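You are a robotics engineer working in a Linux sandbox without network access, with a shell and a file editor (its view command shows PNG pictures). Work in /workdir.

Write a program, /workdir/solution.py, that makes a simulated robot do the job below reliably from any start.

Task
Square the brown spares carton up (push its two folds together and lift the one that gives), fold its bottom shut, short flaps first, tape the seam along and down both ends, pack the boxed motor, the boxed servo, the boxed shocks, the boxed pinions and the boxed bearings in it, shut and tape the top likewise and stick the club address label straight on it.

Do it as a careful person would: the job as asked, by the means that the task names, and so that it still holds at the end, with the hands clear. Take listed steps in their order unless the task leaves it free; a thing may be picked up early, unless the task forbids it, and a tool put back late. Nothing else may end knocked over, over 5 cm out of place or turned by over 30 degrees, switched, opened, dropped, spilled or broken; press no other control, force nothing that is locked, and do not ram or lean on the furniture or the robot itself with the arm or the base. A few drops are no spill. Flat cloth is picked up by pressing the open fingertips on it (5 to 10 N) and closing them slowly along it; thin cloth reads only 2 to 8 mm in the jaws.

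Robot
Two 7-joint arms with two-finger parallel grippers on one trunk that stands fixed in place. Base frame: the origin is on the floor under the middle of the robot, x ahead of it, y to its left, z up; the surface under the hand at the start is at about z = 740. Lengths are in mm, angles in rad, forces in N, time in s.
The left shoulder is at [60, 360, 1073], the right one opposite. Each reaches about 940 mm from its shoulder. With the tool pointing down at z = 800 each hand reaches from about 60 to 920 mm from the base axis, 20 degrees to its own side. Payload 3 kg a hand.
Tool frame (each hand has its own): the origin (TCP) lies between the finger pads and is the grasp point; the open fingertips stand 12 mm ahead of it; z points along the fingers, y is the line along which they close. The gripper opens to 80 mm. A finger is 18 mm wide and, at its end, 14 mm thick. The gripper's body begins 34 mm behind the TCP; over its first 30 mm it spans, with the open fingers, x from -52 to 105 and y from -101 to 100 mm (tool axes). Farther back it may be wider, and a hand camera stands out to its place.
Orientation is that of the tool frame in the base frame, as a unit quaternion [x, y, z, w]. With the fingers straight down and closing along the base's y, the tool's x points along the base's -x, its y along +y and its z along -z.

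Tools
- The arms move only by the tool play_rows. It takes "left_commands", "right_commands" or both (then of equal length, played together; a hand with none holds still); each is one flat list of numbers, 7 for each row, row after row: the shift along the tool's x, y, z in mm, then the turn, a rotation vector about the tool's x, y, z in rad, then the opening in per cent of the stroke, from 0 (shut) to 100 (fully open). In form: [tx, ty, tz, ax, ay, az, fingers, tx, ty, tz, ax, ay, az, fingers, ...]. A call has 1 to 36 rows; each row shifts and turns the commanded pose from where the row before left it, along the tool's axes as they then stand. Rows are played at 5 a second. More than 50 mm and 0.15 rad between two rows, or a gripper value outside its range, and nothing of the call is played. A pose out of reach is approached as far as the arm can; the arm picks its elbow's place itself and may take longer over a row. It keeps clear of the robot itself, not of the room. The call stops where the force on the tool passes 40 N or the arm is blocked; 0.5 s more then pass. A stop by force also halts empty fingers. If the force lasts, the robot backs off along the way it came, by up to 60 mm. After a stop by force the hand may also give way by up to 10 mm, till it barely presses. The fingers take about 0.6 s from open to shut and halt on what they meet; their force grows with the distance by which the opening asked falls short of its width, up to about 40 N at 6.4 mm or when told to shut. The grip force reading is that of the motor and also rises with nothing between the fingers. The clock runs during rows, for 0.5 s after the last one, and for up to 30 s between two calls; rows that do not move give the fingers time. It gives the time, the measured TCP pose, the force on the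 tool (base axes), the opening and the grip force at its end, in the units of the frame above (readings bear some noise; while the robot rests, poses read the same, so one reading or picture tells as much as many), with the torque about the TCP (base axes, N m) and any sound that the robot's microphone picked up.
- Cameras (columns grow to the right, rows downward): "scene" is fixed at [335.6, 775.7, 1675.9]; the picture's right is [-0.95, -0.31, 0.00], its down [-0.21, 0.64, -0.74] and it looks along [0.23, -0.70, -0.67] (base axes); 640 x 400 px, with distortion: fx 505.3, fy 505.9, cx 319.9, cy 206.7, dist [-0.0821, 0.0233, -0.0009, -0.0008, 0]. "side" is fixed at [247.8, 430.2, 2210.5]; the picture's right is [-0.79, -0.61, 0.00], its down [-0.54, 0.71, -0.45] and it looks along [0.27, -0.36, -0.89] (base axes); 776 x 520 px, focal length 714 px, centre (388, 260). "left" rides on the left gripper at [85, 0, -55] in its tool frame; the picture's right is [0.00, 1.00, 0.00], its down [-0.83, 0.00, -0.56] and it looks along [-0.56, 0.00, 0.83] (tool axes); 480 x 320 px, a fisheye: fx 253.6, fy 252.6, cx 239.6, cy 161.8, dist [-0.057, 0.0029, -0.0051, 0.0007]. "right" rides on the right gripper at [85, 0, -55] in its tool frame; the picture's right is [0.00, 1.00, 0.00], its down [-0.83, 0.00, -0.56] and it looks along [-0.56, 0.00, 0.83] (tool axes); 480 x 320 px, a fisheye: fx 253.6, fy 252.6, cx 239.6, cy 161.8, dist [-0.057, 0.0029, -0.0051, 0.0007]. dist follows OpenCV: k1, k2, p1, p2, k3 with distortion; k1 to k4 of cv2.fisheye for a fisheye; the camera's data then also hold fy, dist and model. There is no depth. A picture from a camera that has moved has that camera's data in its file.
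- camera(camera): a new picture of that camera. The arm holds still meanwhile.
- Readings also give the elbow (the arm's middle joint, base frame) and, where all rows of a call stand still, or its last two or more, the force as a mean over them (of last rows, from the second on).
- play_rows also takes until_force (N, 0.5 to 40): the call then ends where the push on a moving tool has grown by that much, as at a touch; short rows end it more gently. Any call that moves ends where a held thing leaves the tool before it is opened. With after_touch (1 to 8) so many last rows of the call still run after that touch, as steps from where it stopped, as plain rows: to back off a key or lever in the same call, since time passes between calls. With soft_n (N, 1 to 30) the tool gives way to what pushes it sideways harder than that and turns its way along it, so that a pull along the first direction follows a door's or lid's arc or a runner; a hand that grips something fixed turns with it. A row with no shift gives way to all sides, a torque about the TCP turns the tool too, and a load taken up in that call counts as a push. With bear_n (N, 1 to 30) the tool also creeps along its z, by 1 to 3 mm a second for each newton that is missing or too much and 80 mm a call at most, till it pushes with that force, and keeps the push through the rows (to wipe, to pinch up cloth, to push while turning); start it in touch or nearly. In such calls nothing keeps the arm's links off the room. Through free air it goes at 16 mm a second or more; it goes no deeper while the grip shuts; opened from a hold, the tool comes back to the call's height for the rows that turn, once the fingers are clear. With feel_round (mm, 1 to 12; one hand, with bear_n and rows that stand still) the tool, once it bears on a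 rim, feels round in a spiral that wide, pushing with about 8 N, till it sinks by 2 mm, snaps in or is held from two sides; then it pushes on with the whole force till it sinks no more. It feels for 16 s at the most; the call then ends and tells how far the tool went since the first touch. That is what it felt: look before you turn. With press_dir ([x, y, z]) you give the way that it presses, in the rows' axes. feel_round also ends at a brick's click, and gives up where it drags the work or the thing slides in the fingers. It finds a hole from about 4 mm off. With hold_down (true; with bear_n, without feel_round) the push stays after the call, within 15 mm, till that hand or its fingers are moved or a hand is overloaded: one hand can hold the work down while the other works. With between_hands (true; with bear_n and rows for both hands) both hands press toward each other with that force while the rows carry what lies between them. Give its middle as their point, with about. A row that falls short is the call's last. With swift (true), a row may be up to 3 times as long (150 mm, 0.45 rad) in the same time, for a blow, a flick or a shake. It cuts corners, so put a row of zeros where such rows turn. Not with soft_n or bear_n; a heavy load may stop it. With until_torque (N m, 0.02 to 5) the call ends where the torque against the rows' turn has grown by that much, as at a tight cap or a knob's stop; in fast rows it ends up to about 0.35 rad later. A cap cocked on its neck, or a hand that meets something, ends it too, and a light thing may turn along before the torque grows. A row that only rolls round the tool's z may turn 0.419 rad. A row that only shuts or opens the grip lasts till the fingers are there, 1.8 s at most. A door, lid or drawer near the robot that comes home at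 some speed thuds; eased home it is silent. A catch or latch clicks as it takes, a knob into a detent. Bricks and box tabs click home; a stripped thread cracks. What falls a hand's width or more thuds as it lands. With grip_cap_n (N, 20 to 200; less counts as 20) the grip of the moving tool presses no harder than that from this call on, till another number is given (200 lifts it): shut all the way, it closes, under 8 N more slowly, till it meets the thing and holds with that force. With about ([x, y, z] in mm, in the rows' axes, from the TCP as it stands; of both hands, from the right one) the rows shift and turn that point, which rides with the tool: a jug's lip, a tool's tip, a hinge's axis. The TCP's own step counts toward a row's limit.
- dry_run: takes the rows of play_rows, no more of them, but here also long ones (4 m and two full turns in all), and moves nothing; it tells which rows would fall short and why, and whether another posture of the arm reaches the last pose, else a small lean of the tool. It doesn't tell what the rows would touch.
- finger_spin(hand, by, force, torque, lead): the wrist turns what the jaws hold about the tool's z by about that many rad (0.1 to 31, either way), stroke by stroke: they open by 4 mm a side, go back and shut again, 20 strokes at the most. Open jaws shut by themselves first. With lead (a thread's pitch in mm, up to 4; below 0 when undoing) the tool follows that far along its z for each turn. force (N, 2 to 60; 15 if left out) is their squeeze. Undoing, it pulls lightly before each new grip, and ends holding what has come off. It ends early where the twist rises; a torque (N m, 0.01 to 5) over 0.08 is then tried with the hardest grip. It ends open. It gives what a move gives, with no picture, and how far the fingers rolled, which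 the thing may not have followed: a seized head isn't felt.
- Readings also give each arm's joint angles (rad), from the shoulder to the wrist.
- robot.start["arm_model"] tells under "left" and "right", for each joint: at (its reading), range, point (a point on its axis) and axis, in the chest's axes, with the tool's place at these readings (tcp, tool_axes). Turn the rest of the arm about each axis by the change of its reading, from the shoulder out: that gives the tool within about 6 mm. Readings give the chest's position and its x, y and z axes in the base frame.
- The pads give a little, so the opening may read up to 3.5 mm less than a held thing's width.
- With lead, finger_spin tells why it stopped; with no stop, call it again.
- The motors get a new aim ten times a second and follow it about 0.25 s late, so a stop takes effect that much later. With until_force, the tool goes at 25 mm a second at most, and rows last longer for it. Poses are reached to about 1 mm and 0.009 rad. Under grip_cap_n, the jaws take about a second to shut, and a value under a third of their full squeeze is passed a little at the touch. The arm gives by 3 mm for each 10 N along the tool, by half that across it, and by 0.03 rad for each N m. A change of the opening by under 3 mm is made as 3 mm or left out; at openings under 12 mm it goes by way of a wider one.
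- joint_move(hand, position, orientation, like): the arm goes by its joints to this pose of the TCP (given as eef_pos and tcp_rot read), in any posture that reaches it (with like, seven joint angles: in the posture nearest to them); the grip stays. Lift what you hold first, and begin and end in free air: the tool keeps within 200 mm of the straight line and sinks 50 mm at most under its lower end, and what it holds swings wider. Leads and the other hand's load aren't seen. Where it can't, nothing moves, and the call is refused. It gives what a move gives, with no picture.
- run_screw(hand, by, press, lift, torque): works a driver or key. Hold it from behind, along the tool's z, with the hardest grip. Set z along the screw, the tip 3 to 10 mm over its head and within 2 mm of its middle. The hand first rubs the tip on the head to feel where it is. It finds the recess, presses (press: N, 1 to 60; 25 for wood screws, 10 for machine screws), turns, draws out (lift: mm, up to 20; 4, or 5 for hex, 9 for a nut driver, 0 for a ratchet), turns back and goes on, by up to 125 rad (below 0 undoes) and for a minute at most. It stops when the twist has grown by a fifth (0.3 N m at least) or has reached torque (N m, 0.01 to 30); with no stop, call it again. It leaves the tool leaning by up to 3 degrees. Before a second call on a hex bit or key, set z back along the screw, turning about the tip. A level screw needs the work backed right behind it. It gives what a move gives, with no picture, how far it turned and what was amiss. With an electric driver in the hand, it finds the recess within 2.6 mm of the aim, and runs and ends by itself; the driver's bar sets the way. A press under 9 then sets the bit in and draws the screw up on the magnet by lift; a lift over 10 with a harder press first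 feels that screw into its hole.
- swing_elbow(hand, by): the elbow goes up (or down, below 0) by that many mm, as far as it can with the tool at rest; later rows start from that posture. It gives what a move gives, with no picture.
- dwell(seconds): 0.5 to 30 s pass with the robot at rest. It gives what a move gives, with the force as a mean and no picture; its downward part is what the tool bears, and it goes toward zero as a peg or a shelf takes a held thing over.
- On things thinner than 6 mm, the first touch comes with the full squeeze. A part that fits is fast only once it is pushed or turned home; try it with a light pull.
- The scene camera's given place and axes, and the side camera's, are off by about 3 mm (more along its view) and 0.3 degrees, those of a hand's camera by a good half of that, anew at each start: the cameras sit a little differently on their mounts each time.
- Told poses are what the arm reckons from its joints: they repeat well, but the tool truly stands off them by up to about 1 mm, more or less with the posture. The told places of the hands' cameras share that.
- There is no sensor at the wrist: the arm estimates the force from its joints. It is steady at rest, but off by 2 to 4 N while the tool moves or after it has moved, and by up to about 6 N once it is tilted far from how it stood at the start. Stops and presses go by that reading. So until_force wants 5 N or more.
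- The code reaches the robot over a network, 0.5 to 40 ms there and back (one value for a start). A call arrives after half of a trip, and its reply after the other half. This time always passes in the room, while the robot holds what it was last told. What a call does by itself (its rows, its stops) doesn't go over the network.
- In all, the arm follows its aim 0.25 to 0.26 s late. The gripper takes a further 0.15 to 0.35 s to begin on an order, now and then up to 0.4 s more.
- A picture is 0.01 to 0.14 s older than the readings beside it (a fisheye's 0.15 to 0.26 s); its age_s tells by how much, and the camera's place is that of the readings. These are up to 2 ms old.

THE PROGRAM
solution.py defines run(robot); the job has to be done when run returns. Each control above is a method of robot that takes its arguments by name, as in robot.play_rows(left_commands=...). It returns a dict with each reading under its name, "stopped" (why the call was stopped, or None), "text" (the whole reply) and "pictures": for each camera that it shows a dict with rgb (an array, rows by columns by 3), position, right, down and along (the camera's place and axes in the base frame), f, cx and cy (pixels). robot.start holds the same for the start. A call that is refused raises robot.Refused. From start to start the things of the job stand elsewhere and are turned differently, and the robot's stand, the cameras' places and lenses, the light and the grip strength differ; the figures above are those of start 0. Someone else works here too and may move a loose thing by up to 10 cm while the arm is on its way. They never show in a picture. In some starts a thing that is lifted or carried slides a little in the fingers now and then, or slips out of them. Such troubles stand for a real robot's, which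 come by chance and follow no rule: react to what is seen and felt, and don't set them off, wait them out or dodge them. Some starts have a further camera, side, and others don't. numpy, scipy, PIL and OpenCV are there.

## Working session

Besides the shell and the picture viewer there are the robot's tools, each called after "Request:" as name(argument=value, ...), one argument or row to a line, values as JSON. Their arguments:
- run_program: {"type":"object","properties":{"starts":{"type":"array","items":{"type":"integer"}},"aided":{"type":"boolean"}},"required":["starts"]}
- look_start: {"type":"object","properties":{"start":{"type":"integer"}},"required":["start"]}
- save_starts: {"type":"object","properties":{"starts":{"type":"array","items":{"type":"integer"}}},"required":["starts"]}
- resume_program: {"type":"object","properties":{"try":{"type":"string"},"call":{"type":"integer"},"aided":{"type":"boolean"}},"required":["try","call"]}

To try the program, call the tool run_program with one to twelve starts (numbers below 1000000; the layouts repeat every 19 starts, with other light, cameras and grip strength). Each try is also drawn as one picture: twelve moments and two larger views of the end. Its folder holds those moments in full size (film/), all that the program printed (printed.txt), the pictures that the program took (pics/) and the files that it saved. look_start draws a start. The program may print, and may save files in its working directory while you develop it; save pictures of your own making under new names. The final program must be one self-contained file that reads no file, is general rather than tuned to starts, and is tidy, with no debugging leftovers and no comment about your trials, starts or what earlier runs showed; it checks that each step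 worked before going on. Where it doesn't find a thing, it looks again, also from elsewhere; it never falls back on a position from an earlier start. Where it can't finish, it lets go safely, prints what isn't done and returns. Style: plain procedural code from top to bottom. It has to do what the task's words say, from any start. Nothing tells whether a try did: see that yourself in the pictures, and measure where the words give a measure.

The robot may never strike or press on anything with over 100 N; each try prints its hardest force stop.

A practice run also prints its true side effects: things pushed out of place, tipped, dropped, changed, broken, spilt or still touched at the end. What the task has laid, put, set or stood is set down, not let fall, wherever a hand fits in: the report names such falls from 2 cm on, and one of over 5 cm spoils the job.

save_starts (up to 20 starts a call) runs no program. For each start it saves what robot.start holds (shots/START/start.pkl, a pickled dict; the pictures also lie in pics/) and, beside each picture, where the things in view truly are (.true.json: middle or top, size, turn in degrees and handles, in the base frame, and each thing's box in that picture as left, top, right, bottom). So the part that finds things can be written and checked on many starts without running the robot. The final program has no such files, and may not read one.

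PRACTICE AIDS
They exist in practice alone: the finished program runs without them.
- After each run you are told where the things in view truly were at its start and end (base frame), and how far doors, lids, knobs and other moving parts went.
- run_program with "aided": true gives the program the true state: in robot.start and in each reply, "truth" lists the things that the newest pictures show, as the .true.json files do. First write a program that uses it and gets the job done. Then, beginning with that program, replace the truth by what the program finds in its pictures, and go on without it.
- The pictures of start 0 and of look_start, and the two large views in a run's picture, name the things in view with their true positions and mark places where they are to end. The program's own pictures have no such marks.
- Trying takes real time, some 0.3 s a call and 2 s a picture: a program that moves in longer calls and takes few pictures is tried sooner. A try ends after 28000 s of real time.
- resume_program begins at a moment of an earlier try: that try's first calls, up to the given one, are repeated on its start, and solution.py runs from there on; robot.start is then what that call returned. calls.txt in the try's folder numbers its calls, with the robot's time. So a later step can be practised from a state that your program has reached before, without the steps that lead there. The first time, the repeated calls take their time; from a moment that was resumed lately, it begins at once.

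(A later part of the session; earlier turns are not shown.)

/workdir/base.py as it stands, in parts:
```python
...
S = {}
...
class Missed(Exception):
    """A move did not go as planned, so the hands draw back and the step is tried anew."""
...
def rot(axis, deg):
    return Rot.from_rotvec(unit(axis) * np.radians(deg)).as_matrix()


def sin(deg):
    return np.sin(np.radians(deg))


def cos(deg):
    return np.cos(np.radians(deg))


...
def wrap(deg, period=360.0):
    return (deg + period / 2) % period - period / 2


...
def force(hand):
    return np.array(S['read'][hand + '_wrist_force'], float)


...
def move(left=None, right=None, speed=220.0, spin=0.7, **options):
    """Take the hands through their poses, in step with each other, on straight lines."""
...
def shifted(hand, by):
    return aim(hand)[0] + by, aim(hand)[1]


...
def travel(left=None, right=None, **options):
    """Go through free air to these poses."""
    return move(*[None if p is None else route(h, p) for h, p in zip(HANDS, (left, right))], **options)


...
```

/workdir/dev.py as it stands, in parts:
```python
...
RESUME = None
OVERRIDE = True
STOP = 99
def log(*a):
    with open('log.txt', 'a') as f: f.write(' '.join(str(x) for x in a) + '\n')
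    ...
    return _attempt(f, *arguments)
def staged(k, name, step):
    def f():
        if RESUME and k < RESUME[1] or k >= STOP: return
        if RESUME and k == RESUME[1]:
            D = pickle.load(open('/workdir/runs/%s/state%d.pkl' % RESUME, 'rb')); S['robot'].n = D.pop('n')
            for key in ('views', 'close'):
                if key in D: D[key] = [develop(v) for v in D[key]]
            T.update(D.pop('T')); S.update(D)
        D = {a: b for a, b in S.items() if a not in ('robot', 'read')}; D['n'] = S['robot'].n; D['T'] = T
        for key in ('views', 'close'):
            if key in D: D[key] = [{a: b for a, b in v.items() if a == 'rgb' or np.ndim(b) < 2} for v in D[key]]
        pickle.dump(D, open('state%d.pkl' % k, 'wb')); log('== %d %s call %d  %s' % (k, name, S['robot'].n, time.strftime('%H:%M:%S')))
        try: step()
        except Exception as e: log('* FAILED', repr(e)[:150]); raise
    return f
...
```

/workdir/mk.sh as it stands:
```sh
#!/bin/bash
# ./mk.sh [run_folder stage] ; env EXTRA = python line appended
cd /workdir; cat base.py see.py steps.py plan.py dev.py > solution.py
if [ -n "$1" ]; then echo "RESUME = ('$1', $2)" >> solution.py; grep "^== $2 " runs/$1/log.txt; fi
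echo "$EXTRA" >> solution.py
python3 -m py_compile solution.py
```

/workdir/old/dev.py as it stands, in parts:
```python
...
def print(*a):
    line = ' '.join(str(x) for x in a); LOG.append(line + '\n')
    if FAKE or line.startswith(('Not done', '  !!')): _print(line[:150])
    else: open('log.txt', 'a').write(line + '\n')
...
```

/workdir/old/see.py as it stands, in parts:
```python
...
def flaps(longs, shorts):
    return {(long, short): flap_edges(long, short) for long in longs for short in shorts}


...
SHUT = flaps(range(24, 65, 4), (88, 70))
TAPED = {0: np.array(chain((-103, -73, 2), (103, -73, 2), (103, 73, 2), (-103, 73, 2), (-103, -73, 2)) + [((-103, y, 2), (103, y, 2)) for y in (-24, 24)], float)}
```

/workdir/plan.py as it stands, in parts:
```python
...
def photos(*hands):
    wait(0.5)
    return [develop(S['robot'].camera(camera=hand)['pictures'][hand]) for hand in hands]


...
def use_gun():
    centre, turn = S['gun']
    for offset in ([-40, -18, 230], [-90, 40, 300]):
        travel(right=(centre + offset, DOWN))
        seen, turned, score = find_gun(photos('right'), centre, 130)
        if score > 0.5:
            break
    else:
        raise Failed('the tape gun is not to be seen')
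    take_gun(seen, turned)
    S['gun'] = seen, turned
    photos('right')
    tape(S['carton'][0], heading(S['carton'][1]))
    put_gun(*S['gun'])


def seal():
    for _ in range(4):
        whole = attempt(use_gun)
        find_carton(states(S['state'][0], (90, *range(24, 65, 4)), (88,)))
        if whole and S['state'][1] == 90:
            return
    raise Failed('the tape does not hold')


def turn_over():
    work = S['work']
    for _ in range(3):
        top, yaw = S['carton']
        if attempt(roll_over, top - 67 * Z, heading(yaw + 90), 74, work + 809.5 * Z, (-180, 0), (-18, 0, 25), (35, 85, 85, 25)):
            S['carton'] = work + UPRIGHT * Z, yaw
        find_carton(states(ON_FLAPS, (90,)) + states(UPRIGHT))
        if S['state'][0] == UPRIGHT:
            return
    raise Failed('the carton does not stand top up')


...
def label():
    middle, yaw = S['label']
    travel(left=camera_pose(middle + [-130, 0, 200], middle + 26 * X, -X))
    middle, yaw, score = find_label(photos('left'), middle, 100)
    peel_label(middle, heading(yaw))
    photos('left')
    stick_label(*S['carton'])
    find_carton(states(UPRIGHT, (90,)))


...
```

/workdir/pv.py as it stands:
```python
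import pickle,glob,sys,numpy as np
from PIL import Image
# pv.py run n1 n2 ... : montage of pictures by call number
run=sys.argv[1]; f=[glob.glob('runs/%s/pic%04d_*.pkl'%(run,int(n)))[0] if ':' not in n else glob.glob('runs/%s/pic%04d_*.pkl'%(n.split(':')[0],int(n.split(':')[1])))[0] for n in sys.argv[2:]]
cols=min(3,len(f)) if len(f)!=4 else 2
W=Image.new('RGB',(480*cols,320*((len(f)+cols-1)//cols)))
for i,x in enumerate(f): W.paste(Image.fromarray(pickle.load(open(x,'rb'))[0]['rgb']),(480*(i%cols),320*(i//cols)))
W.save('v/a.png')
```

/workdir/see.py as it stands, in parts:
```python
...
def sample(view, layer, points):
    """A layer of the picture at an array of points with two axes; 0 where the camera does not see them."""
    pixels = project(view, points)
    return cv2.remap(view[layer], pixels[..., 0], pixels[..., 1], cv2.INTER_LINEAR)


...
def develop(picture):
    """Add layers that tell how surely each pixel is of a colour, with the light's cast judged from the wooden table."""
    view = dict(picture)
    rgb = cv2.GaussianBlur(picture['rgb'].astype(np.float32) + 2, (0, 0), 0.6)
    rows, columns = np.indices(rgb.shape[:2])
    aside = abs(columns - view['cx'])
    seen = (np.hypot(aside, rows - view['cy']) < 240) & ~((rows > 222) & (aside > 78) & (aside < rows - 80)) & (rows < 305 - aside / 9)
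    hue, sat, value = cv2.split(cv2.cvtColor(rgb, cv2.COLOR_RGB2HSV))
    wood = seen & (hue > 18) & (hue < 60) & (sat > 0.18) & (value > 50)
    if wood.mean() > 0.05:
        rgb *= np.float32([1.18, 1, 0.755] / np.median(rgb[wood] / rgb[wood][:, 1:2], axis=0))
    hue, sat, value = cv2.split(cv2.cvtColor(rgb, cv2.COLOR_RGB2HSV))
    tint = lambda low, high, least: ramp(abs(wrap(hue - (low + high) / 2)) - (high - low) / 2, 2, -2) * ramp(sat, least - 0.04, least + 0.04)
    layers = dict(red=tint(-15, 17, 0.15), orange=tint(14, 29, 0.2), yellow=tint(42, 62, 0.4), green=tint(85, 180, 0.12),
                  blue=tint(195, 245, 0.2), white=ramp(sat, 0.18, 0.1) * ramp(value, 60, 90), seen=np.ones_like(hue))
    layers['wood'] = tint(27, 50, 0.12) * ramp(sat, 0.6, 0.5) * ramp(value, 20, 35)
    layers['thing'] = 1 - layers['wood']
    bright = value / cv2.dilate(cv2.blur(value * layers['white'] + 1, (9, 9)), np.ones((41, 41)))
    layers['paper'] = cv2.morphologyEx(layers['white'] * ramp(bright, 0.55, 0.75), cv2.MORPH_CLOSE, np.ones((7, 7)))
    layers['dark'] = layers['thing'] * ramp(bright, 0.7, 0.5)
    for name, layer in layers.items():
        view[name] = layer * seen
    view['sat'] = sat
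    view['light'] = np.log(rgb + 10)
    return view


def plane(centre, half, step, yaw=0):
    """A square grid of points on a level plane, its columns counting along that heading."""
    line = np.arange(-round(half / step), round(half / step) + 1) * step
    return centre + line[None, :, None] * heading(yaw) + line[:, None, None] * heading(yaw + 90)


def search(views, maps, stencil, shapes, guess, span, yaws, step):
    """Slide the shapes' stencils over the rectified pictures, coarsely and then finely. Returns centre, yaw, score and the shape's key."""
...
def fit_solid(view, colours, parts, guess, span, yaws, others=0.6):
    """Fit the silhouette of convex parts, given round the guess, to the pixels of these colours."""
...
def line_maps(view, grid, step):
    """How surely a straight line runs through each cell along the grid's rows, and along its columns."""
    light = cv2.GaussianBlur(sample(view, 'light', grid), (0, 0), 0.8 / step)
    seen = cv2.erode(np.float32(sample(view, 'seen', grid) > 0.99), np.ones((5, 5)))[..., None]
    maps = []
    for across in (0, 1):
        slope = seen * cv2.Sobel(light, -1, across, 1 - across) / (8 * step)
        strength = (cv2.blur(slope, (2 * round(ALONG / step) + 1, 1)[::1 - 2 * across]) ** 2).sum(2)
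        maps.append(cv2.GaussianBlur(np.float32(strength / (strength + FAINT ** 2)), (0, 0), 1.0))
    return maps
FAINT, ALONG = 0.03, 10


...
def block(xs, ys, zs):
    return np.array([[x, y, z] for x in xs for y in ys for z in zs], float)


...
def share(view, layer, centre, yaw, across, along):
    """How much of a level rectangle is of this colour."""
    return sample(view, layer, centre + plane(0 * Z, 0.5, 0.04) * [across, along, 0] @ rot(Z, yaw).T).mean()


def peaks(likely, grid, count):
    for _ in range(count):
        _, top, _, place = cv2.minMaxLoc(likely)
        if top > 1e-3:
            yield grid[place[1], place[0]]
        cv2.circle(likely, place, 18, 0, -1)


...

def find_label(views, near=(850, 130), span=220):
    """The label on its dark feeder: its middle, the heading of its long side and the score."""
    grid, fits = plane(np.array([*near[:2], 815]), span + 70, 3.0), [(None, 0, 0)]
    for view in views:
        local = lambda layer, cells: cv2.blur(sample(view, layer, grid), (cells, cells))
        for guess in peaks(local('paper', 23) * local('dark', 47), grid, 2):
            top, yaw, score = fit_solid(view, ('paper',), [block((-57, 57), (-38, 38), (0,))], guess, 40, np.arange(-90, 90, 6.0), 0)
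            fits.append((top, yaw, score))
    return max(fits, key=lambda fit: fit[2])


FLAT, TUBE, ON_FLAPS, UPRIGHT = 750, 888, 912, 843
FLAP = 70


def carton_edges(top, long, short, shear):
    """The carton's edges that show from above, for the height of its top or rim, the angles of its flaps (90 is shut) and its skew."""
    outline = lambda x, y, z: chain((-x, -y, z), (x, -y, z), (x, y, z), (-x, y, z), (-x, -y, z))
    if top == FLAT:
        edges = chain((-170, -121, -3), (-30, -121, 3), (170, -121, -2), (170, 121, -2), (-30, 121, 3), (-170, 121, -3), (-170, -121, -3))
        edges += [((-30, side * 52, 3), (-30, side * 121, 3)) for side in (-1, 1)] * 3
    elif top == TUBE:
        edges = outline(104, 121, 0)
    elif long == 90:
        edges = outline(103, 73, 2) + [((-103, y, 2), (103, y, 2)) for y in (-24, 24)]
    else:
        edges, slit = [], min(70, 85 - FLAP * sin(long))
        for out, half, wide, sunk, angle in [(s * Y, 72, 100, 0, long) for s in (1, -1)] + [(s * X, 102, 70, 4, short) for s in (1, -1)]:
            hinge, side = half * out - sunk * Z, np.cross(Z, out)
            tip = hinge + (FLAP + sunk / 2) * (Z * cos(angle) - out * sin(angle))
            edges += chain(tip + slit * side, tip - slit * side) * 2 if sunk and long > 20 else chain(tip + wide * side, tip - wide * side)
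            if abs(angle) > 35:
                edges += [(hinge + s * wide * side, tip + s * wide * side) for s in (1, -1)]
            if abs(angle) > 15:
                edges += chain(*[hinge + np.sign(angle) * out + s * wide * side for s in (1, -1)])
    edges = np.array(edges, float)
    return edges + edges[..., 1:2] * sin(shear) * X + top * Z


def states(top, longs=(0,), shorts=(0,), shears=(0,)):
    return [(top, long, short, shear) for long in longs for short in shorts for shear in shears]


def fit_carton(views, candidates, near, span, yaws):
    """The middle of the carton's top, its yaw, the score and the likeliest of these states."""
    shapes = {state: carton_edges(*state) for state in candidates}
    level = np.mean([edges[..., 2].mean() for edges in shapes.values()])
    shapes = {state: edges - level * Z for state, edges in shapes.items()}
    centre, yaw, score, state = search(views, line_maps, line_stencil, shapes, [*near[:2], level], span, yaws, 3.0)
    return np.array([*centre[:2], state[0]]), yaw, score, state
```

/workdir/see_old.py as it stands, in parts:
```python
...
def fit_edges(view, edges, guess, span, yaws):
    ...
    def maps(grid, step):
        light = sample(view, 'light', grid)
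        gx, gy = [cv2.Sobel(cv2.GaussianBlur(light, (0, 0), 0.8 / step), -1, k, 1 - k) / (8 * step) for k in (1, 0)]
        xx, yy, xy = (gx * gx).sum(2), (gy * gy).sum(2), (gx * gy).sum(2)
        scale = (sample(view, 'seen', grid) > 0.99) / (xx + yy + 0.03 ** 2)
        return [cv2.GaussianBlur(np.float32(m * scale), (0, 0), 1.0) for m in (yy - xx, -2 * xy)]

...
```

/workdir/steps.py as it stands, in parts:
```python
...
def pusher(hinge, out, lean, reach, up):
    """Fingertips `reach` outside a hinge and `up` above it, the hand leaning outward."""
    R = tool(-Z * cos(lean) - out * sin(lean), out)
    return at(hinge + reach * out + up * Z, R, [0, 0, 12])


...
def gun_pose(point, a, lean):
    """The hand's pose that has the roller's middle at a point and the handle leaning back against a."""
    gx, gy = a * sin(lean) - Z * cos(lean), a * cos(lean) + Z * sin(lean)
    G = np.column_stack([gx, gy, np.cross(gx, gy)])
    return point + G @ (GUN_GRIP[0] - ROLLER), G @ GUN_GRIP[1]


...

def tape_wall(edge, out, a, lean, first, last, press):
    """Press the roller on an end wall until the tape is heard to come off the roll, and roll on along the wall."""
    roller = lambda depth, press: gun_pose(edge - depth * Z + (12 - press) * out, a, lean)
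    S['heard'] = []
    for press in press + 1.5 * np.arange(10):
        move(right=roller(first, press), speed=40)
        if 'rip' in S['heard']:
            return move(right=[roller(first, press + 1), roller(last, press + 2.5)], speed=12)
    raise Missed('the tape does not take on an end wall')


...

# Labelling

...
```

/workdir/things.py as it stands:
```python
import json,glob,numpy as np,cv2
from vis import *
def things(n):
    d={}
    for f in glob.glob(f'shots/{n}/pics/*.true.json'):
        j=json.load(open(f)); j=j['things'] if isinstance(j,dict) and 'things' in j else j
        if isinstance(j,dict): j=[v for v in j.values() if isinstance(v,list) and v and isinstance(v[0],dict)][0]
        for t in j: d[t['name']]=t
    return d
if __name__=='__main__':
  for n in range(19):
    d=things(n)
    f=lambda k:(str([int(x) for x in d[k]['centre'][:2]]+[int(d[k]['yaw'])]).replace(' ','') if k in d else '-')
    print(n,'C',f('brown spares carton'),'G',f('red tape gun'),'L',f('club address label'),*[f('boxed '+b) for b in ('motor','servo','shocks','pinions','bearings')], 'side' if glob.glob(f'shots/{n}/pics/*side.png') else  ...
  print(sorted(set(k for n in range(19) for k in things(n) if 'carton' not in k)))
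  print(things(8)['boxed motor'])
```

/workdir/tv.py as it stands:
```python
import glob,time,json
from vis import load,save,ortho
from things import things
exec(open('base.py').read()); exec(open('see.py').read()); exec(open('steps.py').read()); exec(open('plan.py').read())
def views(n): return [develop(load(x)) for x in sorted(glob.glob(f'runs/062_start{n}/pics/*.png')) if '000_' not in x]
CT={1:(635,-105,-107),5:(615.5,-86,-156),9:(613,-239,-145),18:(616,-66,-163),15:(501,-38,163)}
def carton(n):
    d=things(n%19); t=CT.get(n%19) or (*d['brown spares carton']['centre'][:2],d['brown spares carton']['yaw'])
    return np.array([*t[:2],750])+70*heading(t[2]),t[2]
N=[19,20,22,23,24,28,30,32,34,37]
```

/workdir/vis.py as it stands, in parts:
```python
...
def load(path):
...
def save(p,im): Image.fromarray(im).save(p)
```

```bash
cd /workdir && python3 - <<'F'
s=open('see.py').read()
old=s[s.index("def find_label("):s.index("FLAT, TUBE, ON_FLAPS")]
new='''def find_label(views, near=(850, 130), span=220):
    """The label, with its dark feeder behind and beside it: its middle, the heading of its long side and the score."""
    grid, fits = plane(np.array([*near[:2], 815]), span + 70, 3.0), [(None, 0, 0)]
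    for view in views:
        local = lambda layer, cells: cv2.blur(sample(view, layer, grid), (cells, cells))
        for guess in peaks(local('paper', 23) * local('dark', 47) * local('wood', 71), grid, 4):
            top, yaw, score = fit_solid(view, ('paper',), [block((-57, 57), (-38, 38), (0,))], guess, 40, np.arange(-60, 61, 6.0), 0)
            feeder = [share(view, 'dark', top + rot(Z, yaw) @ [x, y, 0], yaw, *size)
                      for x, y, size in ((74, 0, (18, 100)), (20, 52, (100, 12)), (20, -52, (100, 12)))]
            fits.append((top, yaw, score * min(feeder)))
    return max(fits, key=lambda fit: fit[2])


'''
s=s.replace(old,new)
s=s.replace("round(ALONG / step)","round(10 / step)").replace("FAINT ** 2","0.03 ** 2").replace("FAINT, ALONG = 0.03, 10\n","")
s=s.replace("yellow=tint(42, 62, 0.4), green=tint(85, 180, 0.12),\n                  blue=tint(195, 245, 0.2),","yellow=tint(42, 62, 0.4), green=tint(85, 180, 0.12),\n                  blue=tint(195, 245, 0.2), tape=tint(22, 44, 0.57),")
s=s.replace("    view['sat'] = sat\n","")
old=s[s.index("def fit_carton("):]
new='''def find_tape(views, level, near, span, yaws):
    """The strip of tape along the seam: its middle, its heading and the score."""
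    fits = [fit_solid(view, ('tape',), [block((-104, 104), (-24, 24), (0,))], [*near[:2], level + 2], span, yaws) for view in views]
    return max(fits, key=lambda fit: fit[2])


def fit_carton(views, candidates, near, span, yaws):
    """The middle of the carton's top, its yaw, the score and the likeliest of these states."""
    shut = [state for state in candidates if state[1] == 90]
    if shut:
        # Tape shows better by its colour than by its edges, which are as far from each other as from the carton's.
        centre, yaw, score = find_tape(views, shut[0][0], near, span, yaws)
        if score > 0.5:
            candidates, near, span, yaws = shut, centre, 8, yaw + np.arange(-2, 3)
    shapes = {state: carton_edges(*state) for state in candidates}
    level = np.mean([edges[..., 2].mean() for edges in shapes.values()])
    shapes = {state: edges - level * Z for state, edges in shapes.items()}
    centre, yaw, score, state = search(views, line_maps, line_stencil, shapes, [*near[:2], level], span, yaws, 3.0)
    return np.array([*centre[:2], state[0]]), yaw, score, state
'''
s=s.replace(old,new)
open('see.py','w').write(s)
F
cat > t2.py <<'F'
exec(open('tv.py').read())
import pickle
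def pk(run,n): 
    v,T=pickle.load(open(glob.glob('runs/%s/pic%04d_*.pkl'%(run,n))[0],'rb')); return develop(v),T
sets=[(n,views(n)[:4],things(n%19).get('club address label')) for n in N]
for run in ('068_start8','068_start24'):
    P=[pk(run,n) for n in (4,5,8,9)]; sets.append((run,[p[0] for p in P],P[-1][1].get('club address label')))
for n,V,t in sets:
    t0=time.time(); top,yaw,s=find_label(V); print(n,np.round(top-t['centre']),round(wrap(yaw-t['yaw'],90)),round(s,2),[round(find_label([v])[2],2) for v in V],round(time.time()-t0,1))
for n in (215,229,439,488,382):
    c,near,span,yaws,t=pickle.load(open('runs/068_start8/fit%04d.pkl'%n,'rb')); V=[pk('068_start8',k)[0] for k in (n-1,n)]
    for v in V:
        r=find_tape([v],t[0][2],near,span,yaws); print(n,'tape',np.round(r[0]-t[0]),round(wrap(r[1]-t[1],180),1),round(r[2],2), round(share(v,'tape',t[0]+2*Z,t[1],196,36),2))
    r=fit_carton(V,c,near,span,yaws); print(n,np.round(r[0]-t[0]),round(wrap(r[1]-t[1],180),1),round(r[2],2),r[3])
F
python3 t2.py; python3 pv.py 068_start8 438 439 487 488 178 395
```

```text
19 [-4.  1.  0.] 0 0.83 [np.float32(0.83), np.float32(0.0), np.float32(0.0), np.float32(0.01)] 5.0
20 [-1.  3.  0.] 0 0.84 [np.float32(0.84), np.float32(0.01), np.float32(0.02), np.float32(0.01)] 4.9
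22 [-5.  2.  0.] 0 0.78 [np.float32(0.78), np.float32(0.0), np.float32(0.0), np.float32(0.01)] 4.7
23 [-2. -2.  0.] 0 0.8 [np.float32(0.8), np.float32(0.0), np.float32(0.02), np.float32(0.03)] 4.6
24 [-3.  3.  0.] 0 0.84 [np.float32(0.84), np.float32(0.0), 0, np.float32(0.0)] 4.9
28 [0. 1. 0.] 0 0.76 [np.float32(0.76), np.float32(0.05), np.float32(0.05), np.float32(0.03)] 5.0
30 [-4.  3.  0.] 0 0.68 [np.float32(0.68), np.float32(0.02), np.float32(0.01), np.float32(0.12)] 5.1
32 [ 3. -2.  0.] 0 0.86 [np.float32(0.86), np.float32(0.0), np.float32(0.0), np.float32(0.03)] 5.1
34 [-5. -3.  0.] -1 0.83 [np.float32(0.83), np.float32(0.02), 0, np.float32(0.0)] 4.8
37 [-1.  2.  0.] 0 0.78 [np.float32(0.78), np.float32(0.0), np.float32(0.03), np.float32(0.0)] 4.7
068_start8 [3. 1. 0.] 0 0.84 [np.float32(0.84), np.float32(0.0), np.float32(0.0), np.float32(0.01)] 4.9
068_start24 [-3.  3.  0.] 0 0.84 [np.float32(0.84), np.float32(0.0), 0, np.float32(0.01)] 5.1
215 tape [2. 0. 2.] -0.3 0.91 1.0
215 tape [ 2. -3.  2.] -1.0 0.88 1.0
215 [ 1. -1.  0.] -0.1 0.31 (912, 90, 88, 0)
229 tape [  75. -152.    2.] -16.0 0.23 0.0
229 tape [-3. 23.  2.] -11.3 0.51 0.36
229 [ 2. -0.  0.] 0.0 0.38 (843, 0, 0, 0)
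439 tape [105.  -2.   2.] 2.3 0.14 0.14
439 tape [6. 3. 2.] -4.7 0.15 0.15
439 [5. 0. 0.] 0.0 0.15 (843, 90, 88, 0)
488 tape [1. 1. 2.] 0.0 0.91 1.0
488 tape [ 2. -3.  2.] 0.3 0.88 1.0
488 [ 1. -0.  0.] 0.4 0.3 (843, 90, 88, 0)
382 tape [ 67. -52.   2.] -14.3 0.2 0.02
382 tape [-10.  45.   2.] 0.7 0.32 0.0
382 [1. 0. 0.] 0.3 0.26 (843, 40, 88, 0)
```

View /workdir/v/a.png

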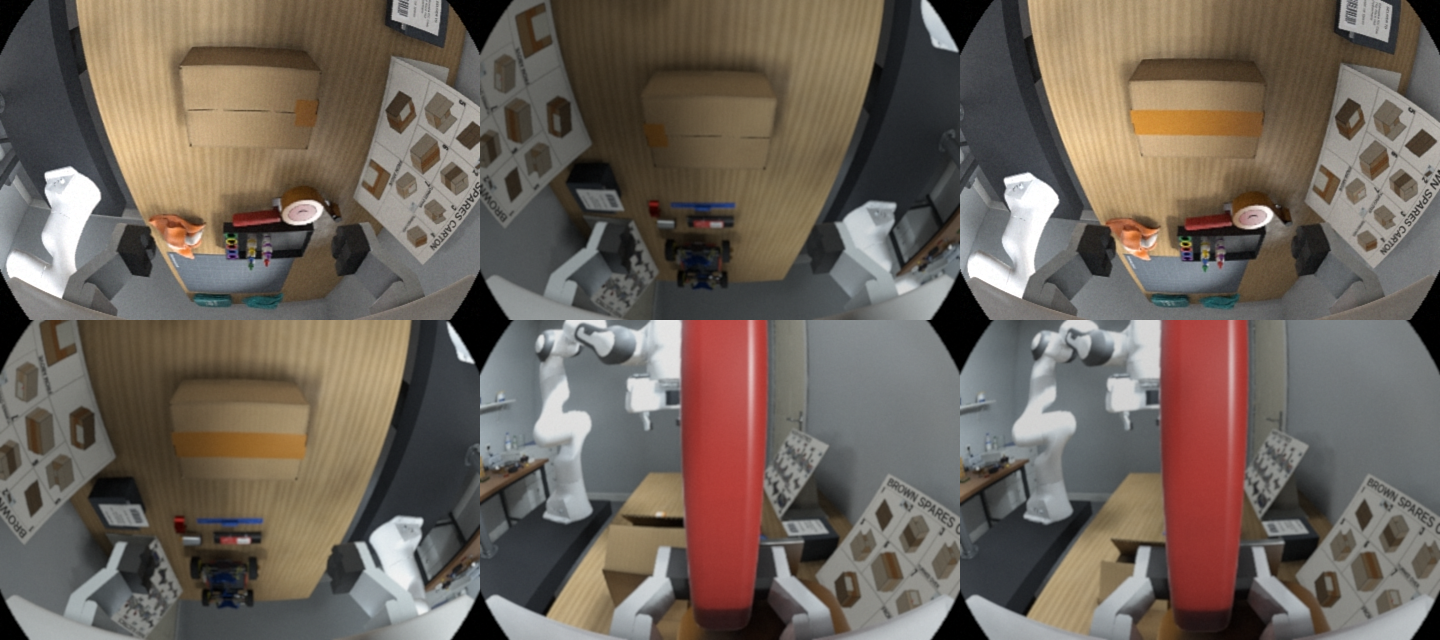

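```bash
cd /workdir && python3 - <<'F'
s=open('see.py').read()
s=s.replace("""    elif long == 90:
        edges = outline(103, 73, 2) + [((-103, y, 2), (103, y, 2)) for y in (-24, 24)]""","""    elif long >= SHUT:
        edges = outline(103, 73, 2) + [((-103, y, 2), (103, y, 2)) for y in ((-24, 24) if long == TAPED else (0,))]""")
s=s.replace("FLAT, TUBE, ON_FLAPS, UPRIGHT = 750, 888, 912, 843\n","FLAT, TUBE, ON_FLAPS, UPRIGHT = 750, 888, 912, 843\nSHUT, TAPED = 89, 90\n")
s=s.replace("""    shut = [state for state in candidates if state[1] == 90]
    if shut:""","""    taped = [state for state in candidates if state[1] == TAPED]
    if taped:""").replace("find_tape(views, shut[0][0]","find_tape(views, taped[0][0]").replace("""        if score > 0.5:
            candidates, near, span, yaws = shut,""","""        if score > 0.65:
            candidates, near, span, yaws = taped,""")
open('see.py','w').write(s)

s=open('steps.py').read()
old=s[s.index("def tape_wall("):s.index("# Labelling")]
new='''def until_rip(roller, steps):
    """Step the roller on until tape is heard to come off the roll, and tell at which step that was."""
    for step in steps:
        S['heard'] = []
        move(right=roller(*step), speed=40)
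        if 'rip' in S['heard']:
            return step
    raise Missed('the tape does not take on an end wall')


def hold_shut(top, a):
    """Press both long flaps down at the near end; the fingers close as they sink, so as not to jam on steep flaps."""
    across = lambda up: pusher(top - 78 * a, -a, 20, 0, up)
    S['grip'].update(left=80)
    travel(left=across(100))
    free = force('left')[2]
    for opening, up in ((80, 46), (64, 35), (52, 21), (52, -3)):
        S['grip'].update(left=opening)
        move(left=across(up), speed=50)
    if force('left')[2] - free < 5:
        raise Missed('the flaps are not under the hand')


def tape(top, a):
    """Roll the tape up the far wall, along the seam and down the near wall, while the left hand holds the flaps down."""
    b, face = np.cross(Z, a), top + 2 * Z
    roller = lambda along, up, lean: gun_pose(face + along * a + up * Z, a, lean)
    far = lambda depth, press: roller(116 - press, -depth, -42)
    near = lambda depth, press: roller(press - 116, -depth, 75)
    beside = lambda reach, up: pusher(top + 58 * b, b, 40, reach, up)
    hold_shut(top, a)
    travel(right=roller(130, 70, -15))
    move(right=[roller(128, 0, -35), far(41, -9)], speed=80)
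    depth, press = until_rip(far, [(41 + 0.6 * k, 1.5 * k) for k in range(9)])
    move(right=[far(depth, press + 1), far(6, press + 2.5)], speed=12)
    S['heard'] = []
    move(right=[roller(104 + 14 * cos(t), 14 * sin(t), t * 0.52 - 42) for t in range(0, 91, 15)] + [roller(92, 16, 5)], speed=60)
    free, up = force('right')[2], 14.0
    for _ in range(8):
        move(right=roller(90, up, 5), speed=20)
        push = force('right')[2] - free
        up -= np.clip((9 - push) / 2.4, -3, 2.5)
        if push > 5:
            break
    move(right=roller(25, up, 5), speed=40)
    move(left=shifted('left', 25 * Z), speed=60)
    move(left=shifted('left', 50 * Z + 120 * b - 20 * a))
    S['grip'].update(left=60)
    travel(left=beside(30, 60))
    move(left=[beside(0, 25), beside(0, -1)], speed=40)
    move(right=roller(-98, up, 5), speed=40)
    if 'snap' in S['heard']:
        raise Missed('the tape has torn')
    radius = up + 3.5
    move(right=[roller(-104 - radius * sin(t), radius * cos(t), 5 + t * 0.77) for t in range(0, 91, 15)], speed=80)
    depth, press = until_rip(near, [(7, 17 - radius + 1.5 * k) for k in range(9)])
    move(right=[near(depth, press + 1), near(33, press + 2)], speed=12)
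    until_rip(near, [(36 + 1.5 * k, press + 2.3 + 0.2 * k) for k in range(10)])
    move(right=roller(-102 - radius, -60, 45), speed=60)
    move(right=[roller(-102 - radius, -60, 35), roller(-102 - radius, -44, 38)], speed=25)
    move(right=[roller(-145, -40, 38), roller(-145, 70, 20)], speed=120)
    move(left=shifted('left', 25 * Z), speed=60)
    move(left=shifted('left', 60 * Z + 100 * b))


'''
s=s.replace(old,new)
open('steps.py','w').write(s)

s=open('plan.py').read()
s=s.replace("""    S['gun'] = seen, turned
    photos('right')
""","""    S['gun'] = seen, turned
""")
s=s.replace("(90, *range(24, 65, 4))","(TAPED, SHUT, *range(24, 65, 4))").replace("S['state'][1] == 90","S['state'][1] == TAPED").replace("states(ON_FLAPS, (90,))","states(ON_FLAPS, (TAPED,))").replace("states(UPRIGHT, (90,))","states(UPRIGHT, (TAPED,))")
open('plan.py','w').write(s)

s=open('dev.py').read()
s=s.replace("OVERRIDE = True","OVERRIDE = False")
s=s.replace("def staged(k","""_take_gun = take_gun
def take_gun(*a):
    _take_gun(*a); photos('right')
def staged(k""")
s=s.replace("T.update(D.pop('T')); S.update(D)","T.update(D.pop('T')); S.update(D); S.update(PATCH)").replace("STOP = 99","STOP = 99\nPATCH = {}")
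open('dev.py','w').write(s)
F
EXTRA="PATCH=dict(label=(np.array([848.,153,815]),1))" ./mk.sh 068_start8 12; ls start0/pics; ls v | head -40
```

```text
== 12 stick the label on call 489  01:57:54
000_left.json
000_left.png
000_right.json
000_right.png
000_scene.json
000_scene.png
000_side.json
000_side.png
a.png
m0.png
m1.png
m2.png
s0_left.png
s0_right.png
s0_scene.png
s0_side.png
```

Request:
resume_program(
  try="068_start8",
  call=489,
  aided=true,
)

```text
start 8: the program ran to its end; ended at 994 s after 35 calls; force stops 0; side effects: boxed servo was let fall 3 cm into its place; picture: runs/069_start8/film.png
truly, at the start (base frame, mm): brown spares carton middle [549.0, -82.0, 742.0], turned -92.0 degrees; boxed motor middle [483.0, 188.0, 760.0], turned 128.0 degrees; brown spares carton inside top [504.0, -81.0, 813.0], turned -92.0 degrees; boxed servo middle [605.0, 142.0, 753.0], turned -39.0 degrees; boxed shocks middle [710.0, 103.0, 751.0], turned 34.0 degrees; boxed pinions middle [419.0, 65.0, 750.0], turned -47.0 degrees; boxed bearings middle [762.0, -72.0, 752.0], turned -163.0 degrees; club address label middle [848.0, 153.0, 815.0], turned -89.0 degrees; brown spares carton back top flap middle [630.0, -225.0, 751.0], turned to 0.0 degrees (shut 90.0, open 0.0); brown spares carton right top flap middle [625.0, -255.0, 744.0], turned to -0.0 degrees (shut 90.0, open 0.0); brown spares carton back wall middle [544.0, -222.0, 751.0], turned to 178.0 degrees (shut 90.0, open 0.0); brown spares carton right wall middle [543.0, -253.0, 744.0], turned to 2.0 degrees (shut 90.0, open 0.0); red tape gun middle [674.0, -398.0, 769.0], turned 10.0 degrees; brown spares carton front top flap middle [635.0, -85.0, 742.0], turned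 to 0.0 degrees (shut 90.0, open 0.0); brown spares carton back bottom flap middle [458.0, -219.0, 751.0], turned to 0.0 degrees (shut 90.0, open 0.0); brown spares carton left top flap middle [632.0, -55.0, 748.0], turned to 0.0 degrees (shut 90.0, open 0.0)
truly, at the end (base frame, mm): brown spares carton middle [569.0, -128.0, 792.0], turned 178.0 degrees; boxed motor middle [569.0, -97.0, 765.0], turned 89.0 degrees; brown spares carton inside top [571.0, -56.0, 748.0], turned 178.0 degrees; boxed servo middle [572.0, -38.0, 756.0], turned -92.0 degrees; boxed shocks middle [570.0, -40.0, 780.0], turned -93.0 degrees; boxed pinions middle [569.0, -93.0, 795.0], turned 0.0 degrees; boxed bearings middle [573.0, -39.0, 803.0], turned 179.0 degrees; club address label middle [578.0, -28.0, 845.0], turned -92.0 degrees; brown spares carton back top flap middle [569.0, -20.0, 843.0], turned to 90.3 degrees (shut 90.0, open 0.0); yellow capped oil middle [586.0, -532.0, 791.0], turned -90.0 degrees; long stick pack middle [578.0, 319.0, 752.0], turned 0.0 degrees; blue battery strap middle [598.0, 255.0, 747.0], turned 0.0 degrees; brown spares carton back wall middle [570.0, 16.0, 792.0], turned to 91.4 degrees (shut 90.0, open 0.0); brown spares carton right top flap middle [503.0, -53.0, 839.0], turned to 90.0 degrees (shut 90.0, open 0.0); brown spares carton front top flap middle [570.0, -92.0, 843.0], turned to 90.3 degrees (shut 90.0, open 0.0); red tape gun middle [678.0, -401.0, 769.0], turned 10.0 degrees
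truly, parts that move: brown spares carton back top flap turns from 90 (shut) to 0 (open) degrees: 0 at the start, -120.6 to 90.3 on the way, 90.3 at the end; brown spares carton right top flap turns from 90 (shut) to 0 (open) degrees: -0 at the start, -83.2 to 141.1 on the way, 90 at the end; brown spares carton back wall turns from 90 (shut) to 0 (open) degrees: 178 at the start, 46.4 to 178 on the way, 91.4 at the end; brown spares carton right wall turns from 90 (shut) to 0 (open) degrees: 2 at the start, 2 to 133.6 on the way, 88.6 at the end; brown spares carton front top flap turns from 90 (shut) to 0 (open) degrees: 0 at the start, -122.4 to 90.4 on the way, 90.3 at the end; brown spares carton back bottom flap turns from 90 (shut) to 0 (open) degrees: 0 at the start, -93.2 to 90.3 on the way, 90 at the end; brown spares carton left top flap turns from 90 (shut) to 0 (open) degrees: 0 at the start, -86.7 to 148 on the way, 90 at the end; rear left buggy wheel turns from 0 (shut) to 360 (open) degrees: -0 at the start, -0 to -0 on the way, -0 at the end
```

```bash
cd /workdir && cut -c1-150 runs/069_start8/log.txt; ls runs/069_start8/*.pkl; python3 - <<'F'
import glob,pickle
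from PIL import Image
f=sorted(glob.glob('runs/069_start8/pic*.pkl'))
W=Image.new('RGB',(1440,640))
for i,x in enumerate(f): W.paste(Image.fromarray(pickle.load(open(x,'rb'))[0]['rgb']),(480*(i%3),320*(i//3)))
v=pickle.load(open('runs/068_start8/pic0214_left.pkl','rb'))[0]['rgb']
W.paste(Image.fromarray(v[40:250,330:480]).resize((228,320),Image.LANCZOS),(480,320))
W.save('v/a.png')
F
```

```text
== 12 stick the label on call 489  02:22:40
 490 label:2 L0,-1,0 w80.0 R0,0,1 w80.0 C[570,-128,792] y178 t90 Ktf=90 ltf=90 
 491 label:3 L1,-2,0 w80.0 R0,0,1 w80.0 C[570,-128,792] y178 t90 Ktf=90 ltf=90 
* club address label [848. 155.] 1 0.88 err (array([0., 2.]), 0)
 493 peel_label:5 L2,-1,-1 w40.1 R0,0,-1 w80.0 Ktf=90 ltf=90 
 494 peel_label:6 L-1,-1,-1 w40.1 R0,0,0 w80.0 lbf=90 ltf=90 
 495 peel_label:7 L0,-2,-1 w39.9 R0,0,-1 w80.0 lbf=90 ltf=90 
 496 peel_label:8 L2,-1,8 w1.5 R0,0,0 w80.0 lbf=90 ltf=90 
 497 peel_label:9 L1,-1,-2 w0.4 R1,0,-1 w80.0 Ktf=90 ltf=90 
 498 peel_label:10 L1,-1,-1 w0.4 R0,0,0 w80.0 Ktf=90 ltf=90 
 499 label:5 L0,-2,-1 w0.4 R0,0,0 w80.0 Ktf=90 ltf=90 
 501 stick_label:8 L1,-2,-1 w0.4 R0,0,0 w80.0 Kbf=90 Ktf=90 ftf=90 ltf=90 rbf=90 rtf=90 rw=89 
 502 stick_label:9 L2,-1,1 w0.4 R0,0,-1 w80.0 Kbf=90 Ktf=90 fbf=90 ftf=90 ltf=90 rbf=90 rtf=90 rw=89 
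 503 stick_label:10 L0,-1,2 w0.4 R-1,0,0 w39.9 Kbf=90 Ktf=90 fbf=90 ftf=90 ltf=90 rbf=90 rtf=90 rw=89 
 504 stick_label:11 L0,0,3 w0.4 R0,-1,1 w39.9 Kbf=90 Ktf=90 ftf=90 ltf=90 rbf=90 rtf=90 rw=89 
 505 stick_label:12 L2,1,2 w0.4 R-6,-2,18 w40.1 Kbf=90 Ktf=90 ftf=90 lbf=90 ltf=90 rtf=90 rw=89 
 506 stick_label:14 L1,-1,-1 w14.2 R-6,-2,18 w40.1 Kbf=90 Ktf=90 ftf=90 lbf=90 ltf=90 rtf=90 rw=89 
 507 stick_label:15 L1,-1,-1 w14.2 R-6,-2,18 w40.1 Kbf=90 Ktf=90 ftf=90 lbf=90 ltf=90 rtf=90 rw=89 
 508 stick_label:16 L0,-1,-1 w14.2 R-6,-2,18 w40.1 Kbf=90 Ktf=90 ftf=90 lbf=90 ltf=90 rtf=90 rw=89 
 509 stick_label:17 L1,-1,-1 w14.2 R-5,-2,17 w40.1 Kbf=90 Ktf=90 fbf=90 ftf=90 lbf=90 ltf=90 rtf=90 
 510 stick_label:19 L0,0,-1 w14.2 R1,0,0 w39.9 Kbf=90 Ktf=90 fbf=90 ftf=90 lbf=90 ltf=90 rtf=90 
 511 stick_label:20 L0,0,-1 w14.2 R-7,-4,19 w40.1 Kbf=90 Ktf=90 fbf=90 ftf=90 lbf=90 ltf=90 rtf=90 
 512 stick_label:19 L1,-1,0 w14.2 R1,-1,0 w39.9 Kbf=90 Ktf=90 ftf=90 lbf=90 ltf=90 rtf=90 rw=89 
 513 stick_label:20 L1,-1,0 w14.2 R-8,-5,21 w40.1 Kbf=90 Ktf=90 ftf=90 lbf=90 ltf=90 rtf=90 rw=89 
 514 stick_label:19 L0,-1,0 w14.2 R1,-1,0 w39.9 Kbf=90 Ktf=90 fbf=90 ftf=90 ltf=90 rbf=90 rtf=90 rw=89 
 515 stick_label:20 L0,-1,0 w14.2 R-6,-4,19 w40.1 Kbf=90 Ktf=90 fbf=90 ftf=90 ltf=90 rbf=90 rtf=90 rw=89 
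 516 stick_label:19 L1,-2,-1 w14.2 R0,-1,0 w39.9 Kbf=90 Ktf=90 fbf=90 ftf=90 ltf=90 rbf=90 rtf=90 rw=89 
 517 stick_label:20 L1,-1,-1 w14.2 R-8,-4,19 w40.1 Kbf=90 Ktf=90 fbf=90 ftf=90 ltf=90 rbf=90 rtf=90 rw=89 
 518 stick_label:21 L1,-1,-1 w14.2 R0,1,0 w39.9 Kbf=90 Ktf=90 ftf=90 ltf=90 rbf=90 rtf=90 rw=89 
 519 lift_hands:2 L1,-1,-2 w14.2 R-1,-1,-2 w39.9 Kbf=90 Ktf=90 ftf=90 ltf=90 rbf=90 rtf=90 rw=89 
 520 find_carton:7 L0,-1,-1 w80.0 R1,0,0 w80.0 Kbf=90 Ktf=90 fbf=90 ftf=90 ltf=90 rtf=90 rw=89 
 521 find_carton:8 L-1,-1,0 w80.0 R0,0,0 w80.0 Kbf=90 Ktf=90 fbf=90 ftf=90 ltf=90 rtf=90 rw=89 
* carton [570. -56. 843.] -1.3 0.21 (843, 90, 0, 0) err (array([ 0., -0.,  0.]), np.float64(0.7)) 0.8s
 524 rest:4 L0,-1,-1 w80.0 R0,0,0 w80.0 C[569,-128,792] y178 t90 Ktf=90 ftf=90 rtf=90 
runs/069_start8/fit0523.pkl
runs/069_start8/pic0492_left.pkl
runs/069_start8/pic0500_left.pkl
runs/069_start8/pic0522_left.pkl
runs/069_start8/pic0523_right.pkl
runs/069_start8/state12.pkl
```

View /workdir/v/a.png

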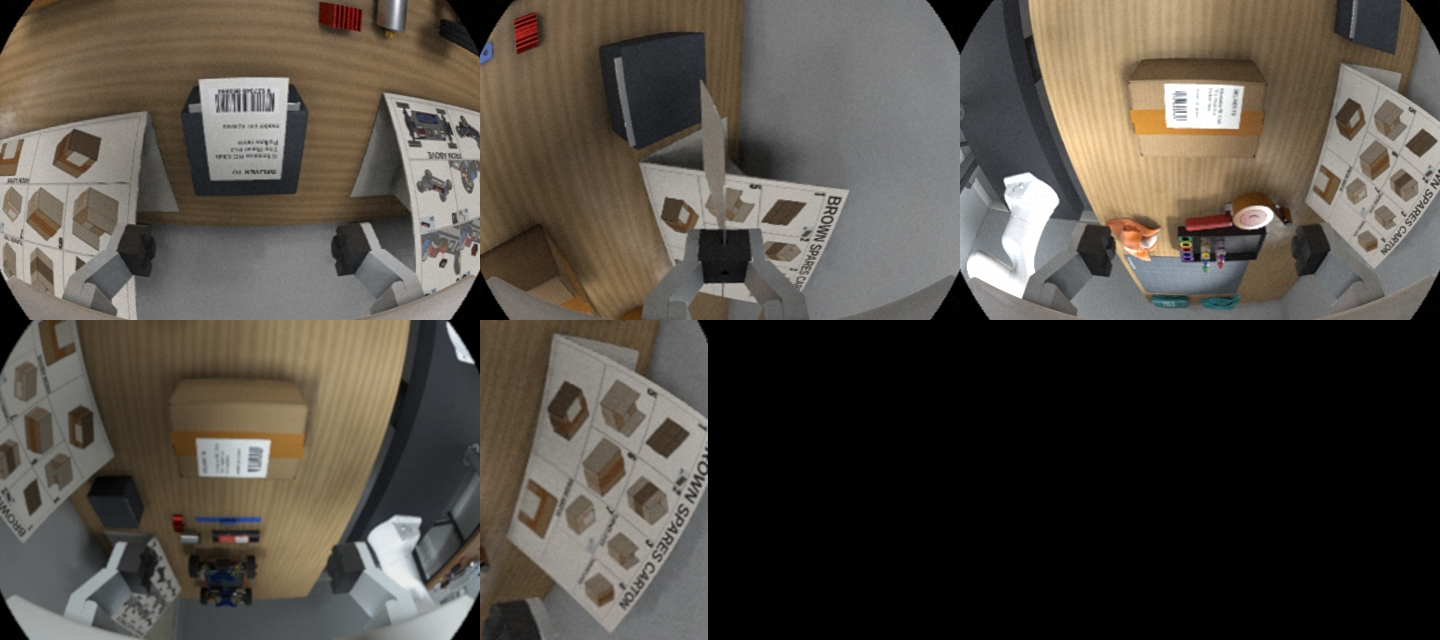

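View /workdir/runs/069_start8/film.png

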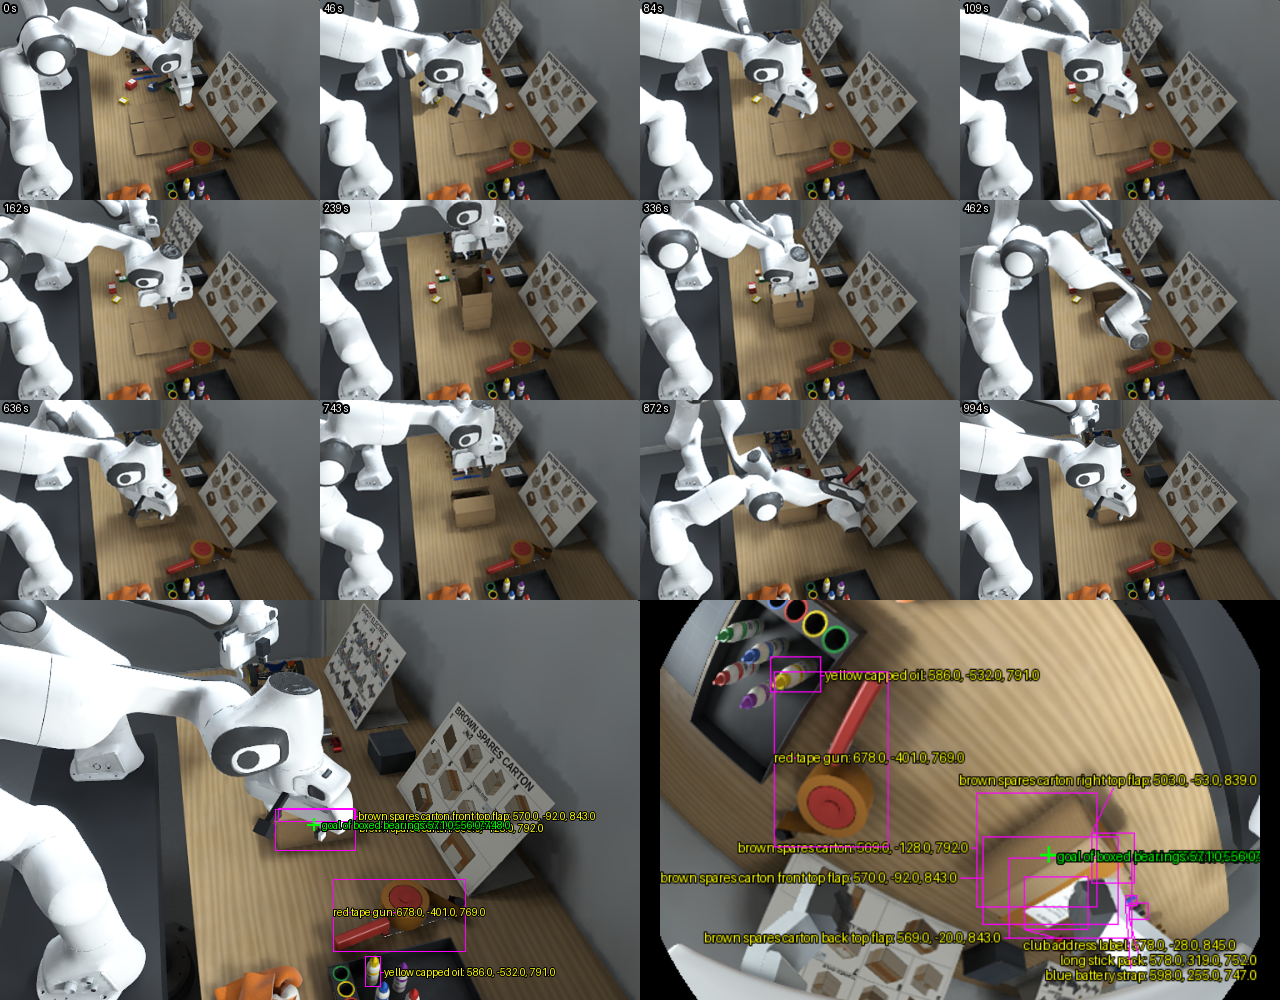

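```bash
cd /workdir && python3 - <<'F'
exec(open('tv.py').read())
import pickle
from PIL import Image
fs=sorted(glob.glob('runs/069_start8/film/*.png')); print(fs[:3],len(fs))
a=Image.open('start0/pics/000_scene.png'); print(a.size)
v=pickle.load(open('runs/068_start8/pic0009_right.pkl','rb'))[0]['rgb']
v2=pickle.load(open('runs/068_start8/pic0005_right.pkl','rb'))[0]['rgb']
W=Image.new('RGB',(1440,480))
W.paste(Image.fromarray(v).resize((720,480),Image.LANCZOS),(0,0)); W.paste(Image.fromarray(v2).resize((720,480),Image.LANCZOS),(720,0)); W.save('v/a.png')
F
ls runs | head -12; ls runs/00[1-4]*/pics | head -40
```

```text
['runs/069_start8/film/00_0s.png', 'runs/069_start8/film/01_46s.png', 'runs/069_start8/film/02_84s.png'] 12
(640, 400)
002_start0
003_start0
004_start0
005_start0
006_start0
007_start0
008_start0
009_start0
010_start10
011_start8
012_start8
013_start8
runs/002_start0/pics:
000_left.json
000_left.png
000_right.json
000_right.png
000_scene.json
000_scene.png
000_side.json
000_side.png
002_right.json
002_right.png

runs/003_start0/pics:
000_left.json
000_left.png
000_right.json
000_right.png
000_scene.json
000_scene.png
000_side.json
000_side.png
002_right.json
002_right.png
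005_right.json
005_right.png
007_right.json
007_right.png
009_right.json
009_right.png
011_right.json
011_right.png
014_right.json
014_right.png
016_left.json
016_left.png
019_right.json
019_right.png

runs/004_start0/pics:
000_left.json
```

```bash
cd /workdir && ls runs/003_start0/pics/*.png runs/004_start0/pics/*.png runs/005_start0/pics/*.png | grep -v 000_ | tr '\n' ' '; python3 - <<'F'
import glob
from PIL import Image
f=[x for x in sorted(glob.glob('/workdir/runs/00[2-3]_start0/pics/*.png')) if '000_' not in x][:9]
W=Image.new('RGB',(1440,960))
for i,x in enumerate(f): W.paste(Image.open(x).resize((480,320)),(480*(i%3),320*(i//3)))
W.save('/workdir/v/a.png')
F
```

```text
runs/003_start0/pics/002_right.png runs/003_start0/pics/005_right.png runs/003_start0/pics/007_right.png runs/003_start0/pics/009_right.png runs/003_start0/pics/011_right.png runs/003_start0/pics/014_right.png runs/003_start0/pics/016_left.png runs/003_start0/pics/019_right.png runs/004_start0/pics/005_left.png runs/004_start0/pics/007_left.png runs/004_start0/pics/010_left.png runs/004_start0/pics/012_left.png runs/004_start0/pics/016_left.png runs/004_start0/pics/020_left.png runs/005_start0/pics/004_left.png runs/005_start0/pics/005_right.png runs/005_start0/pics/009_scene.png runs/005_start0/pics/011_scene.png runs/005_start0/pics/013_scene.png runs/005_start0/pics/015_scene.png runs/005_start0/pics/019_scene.png 
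```

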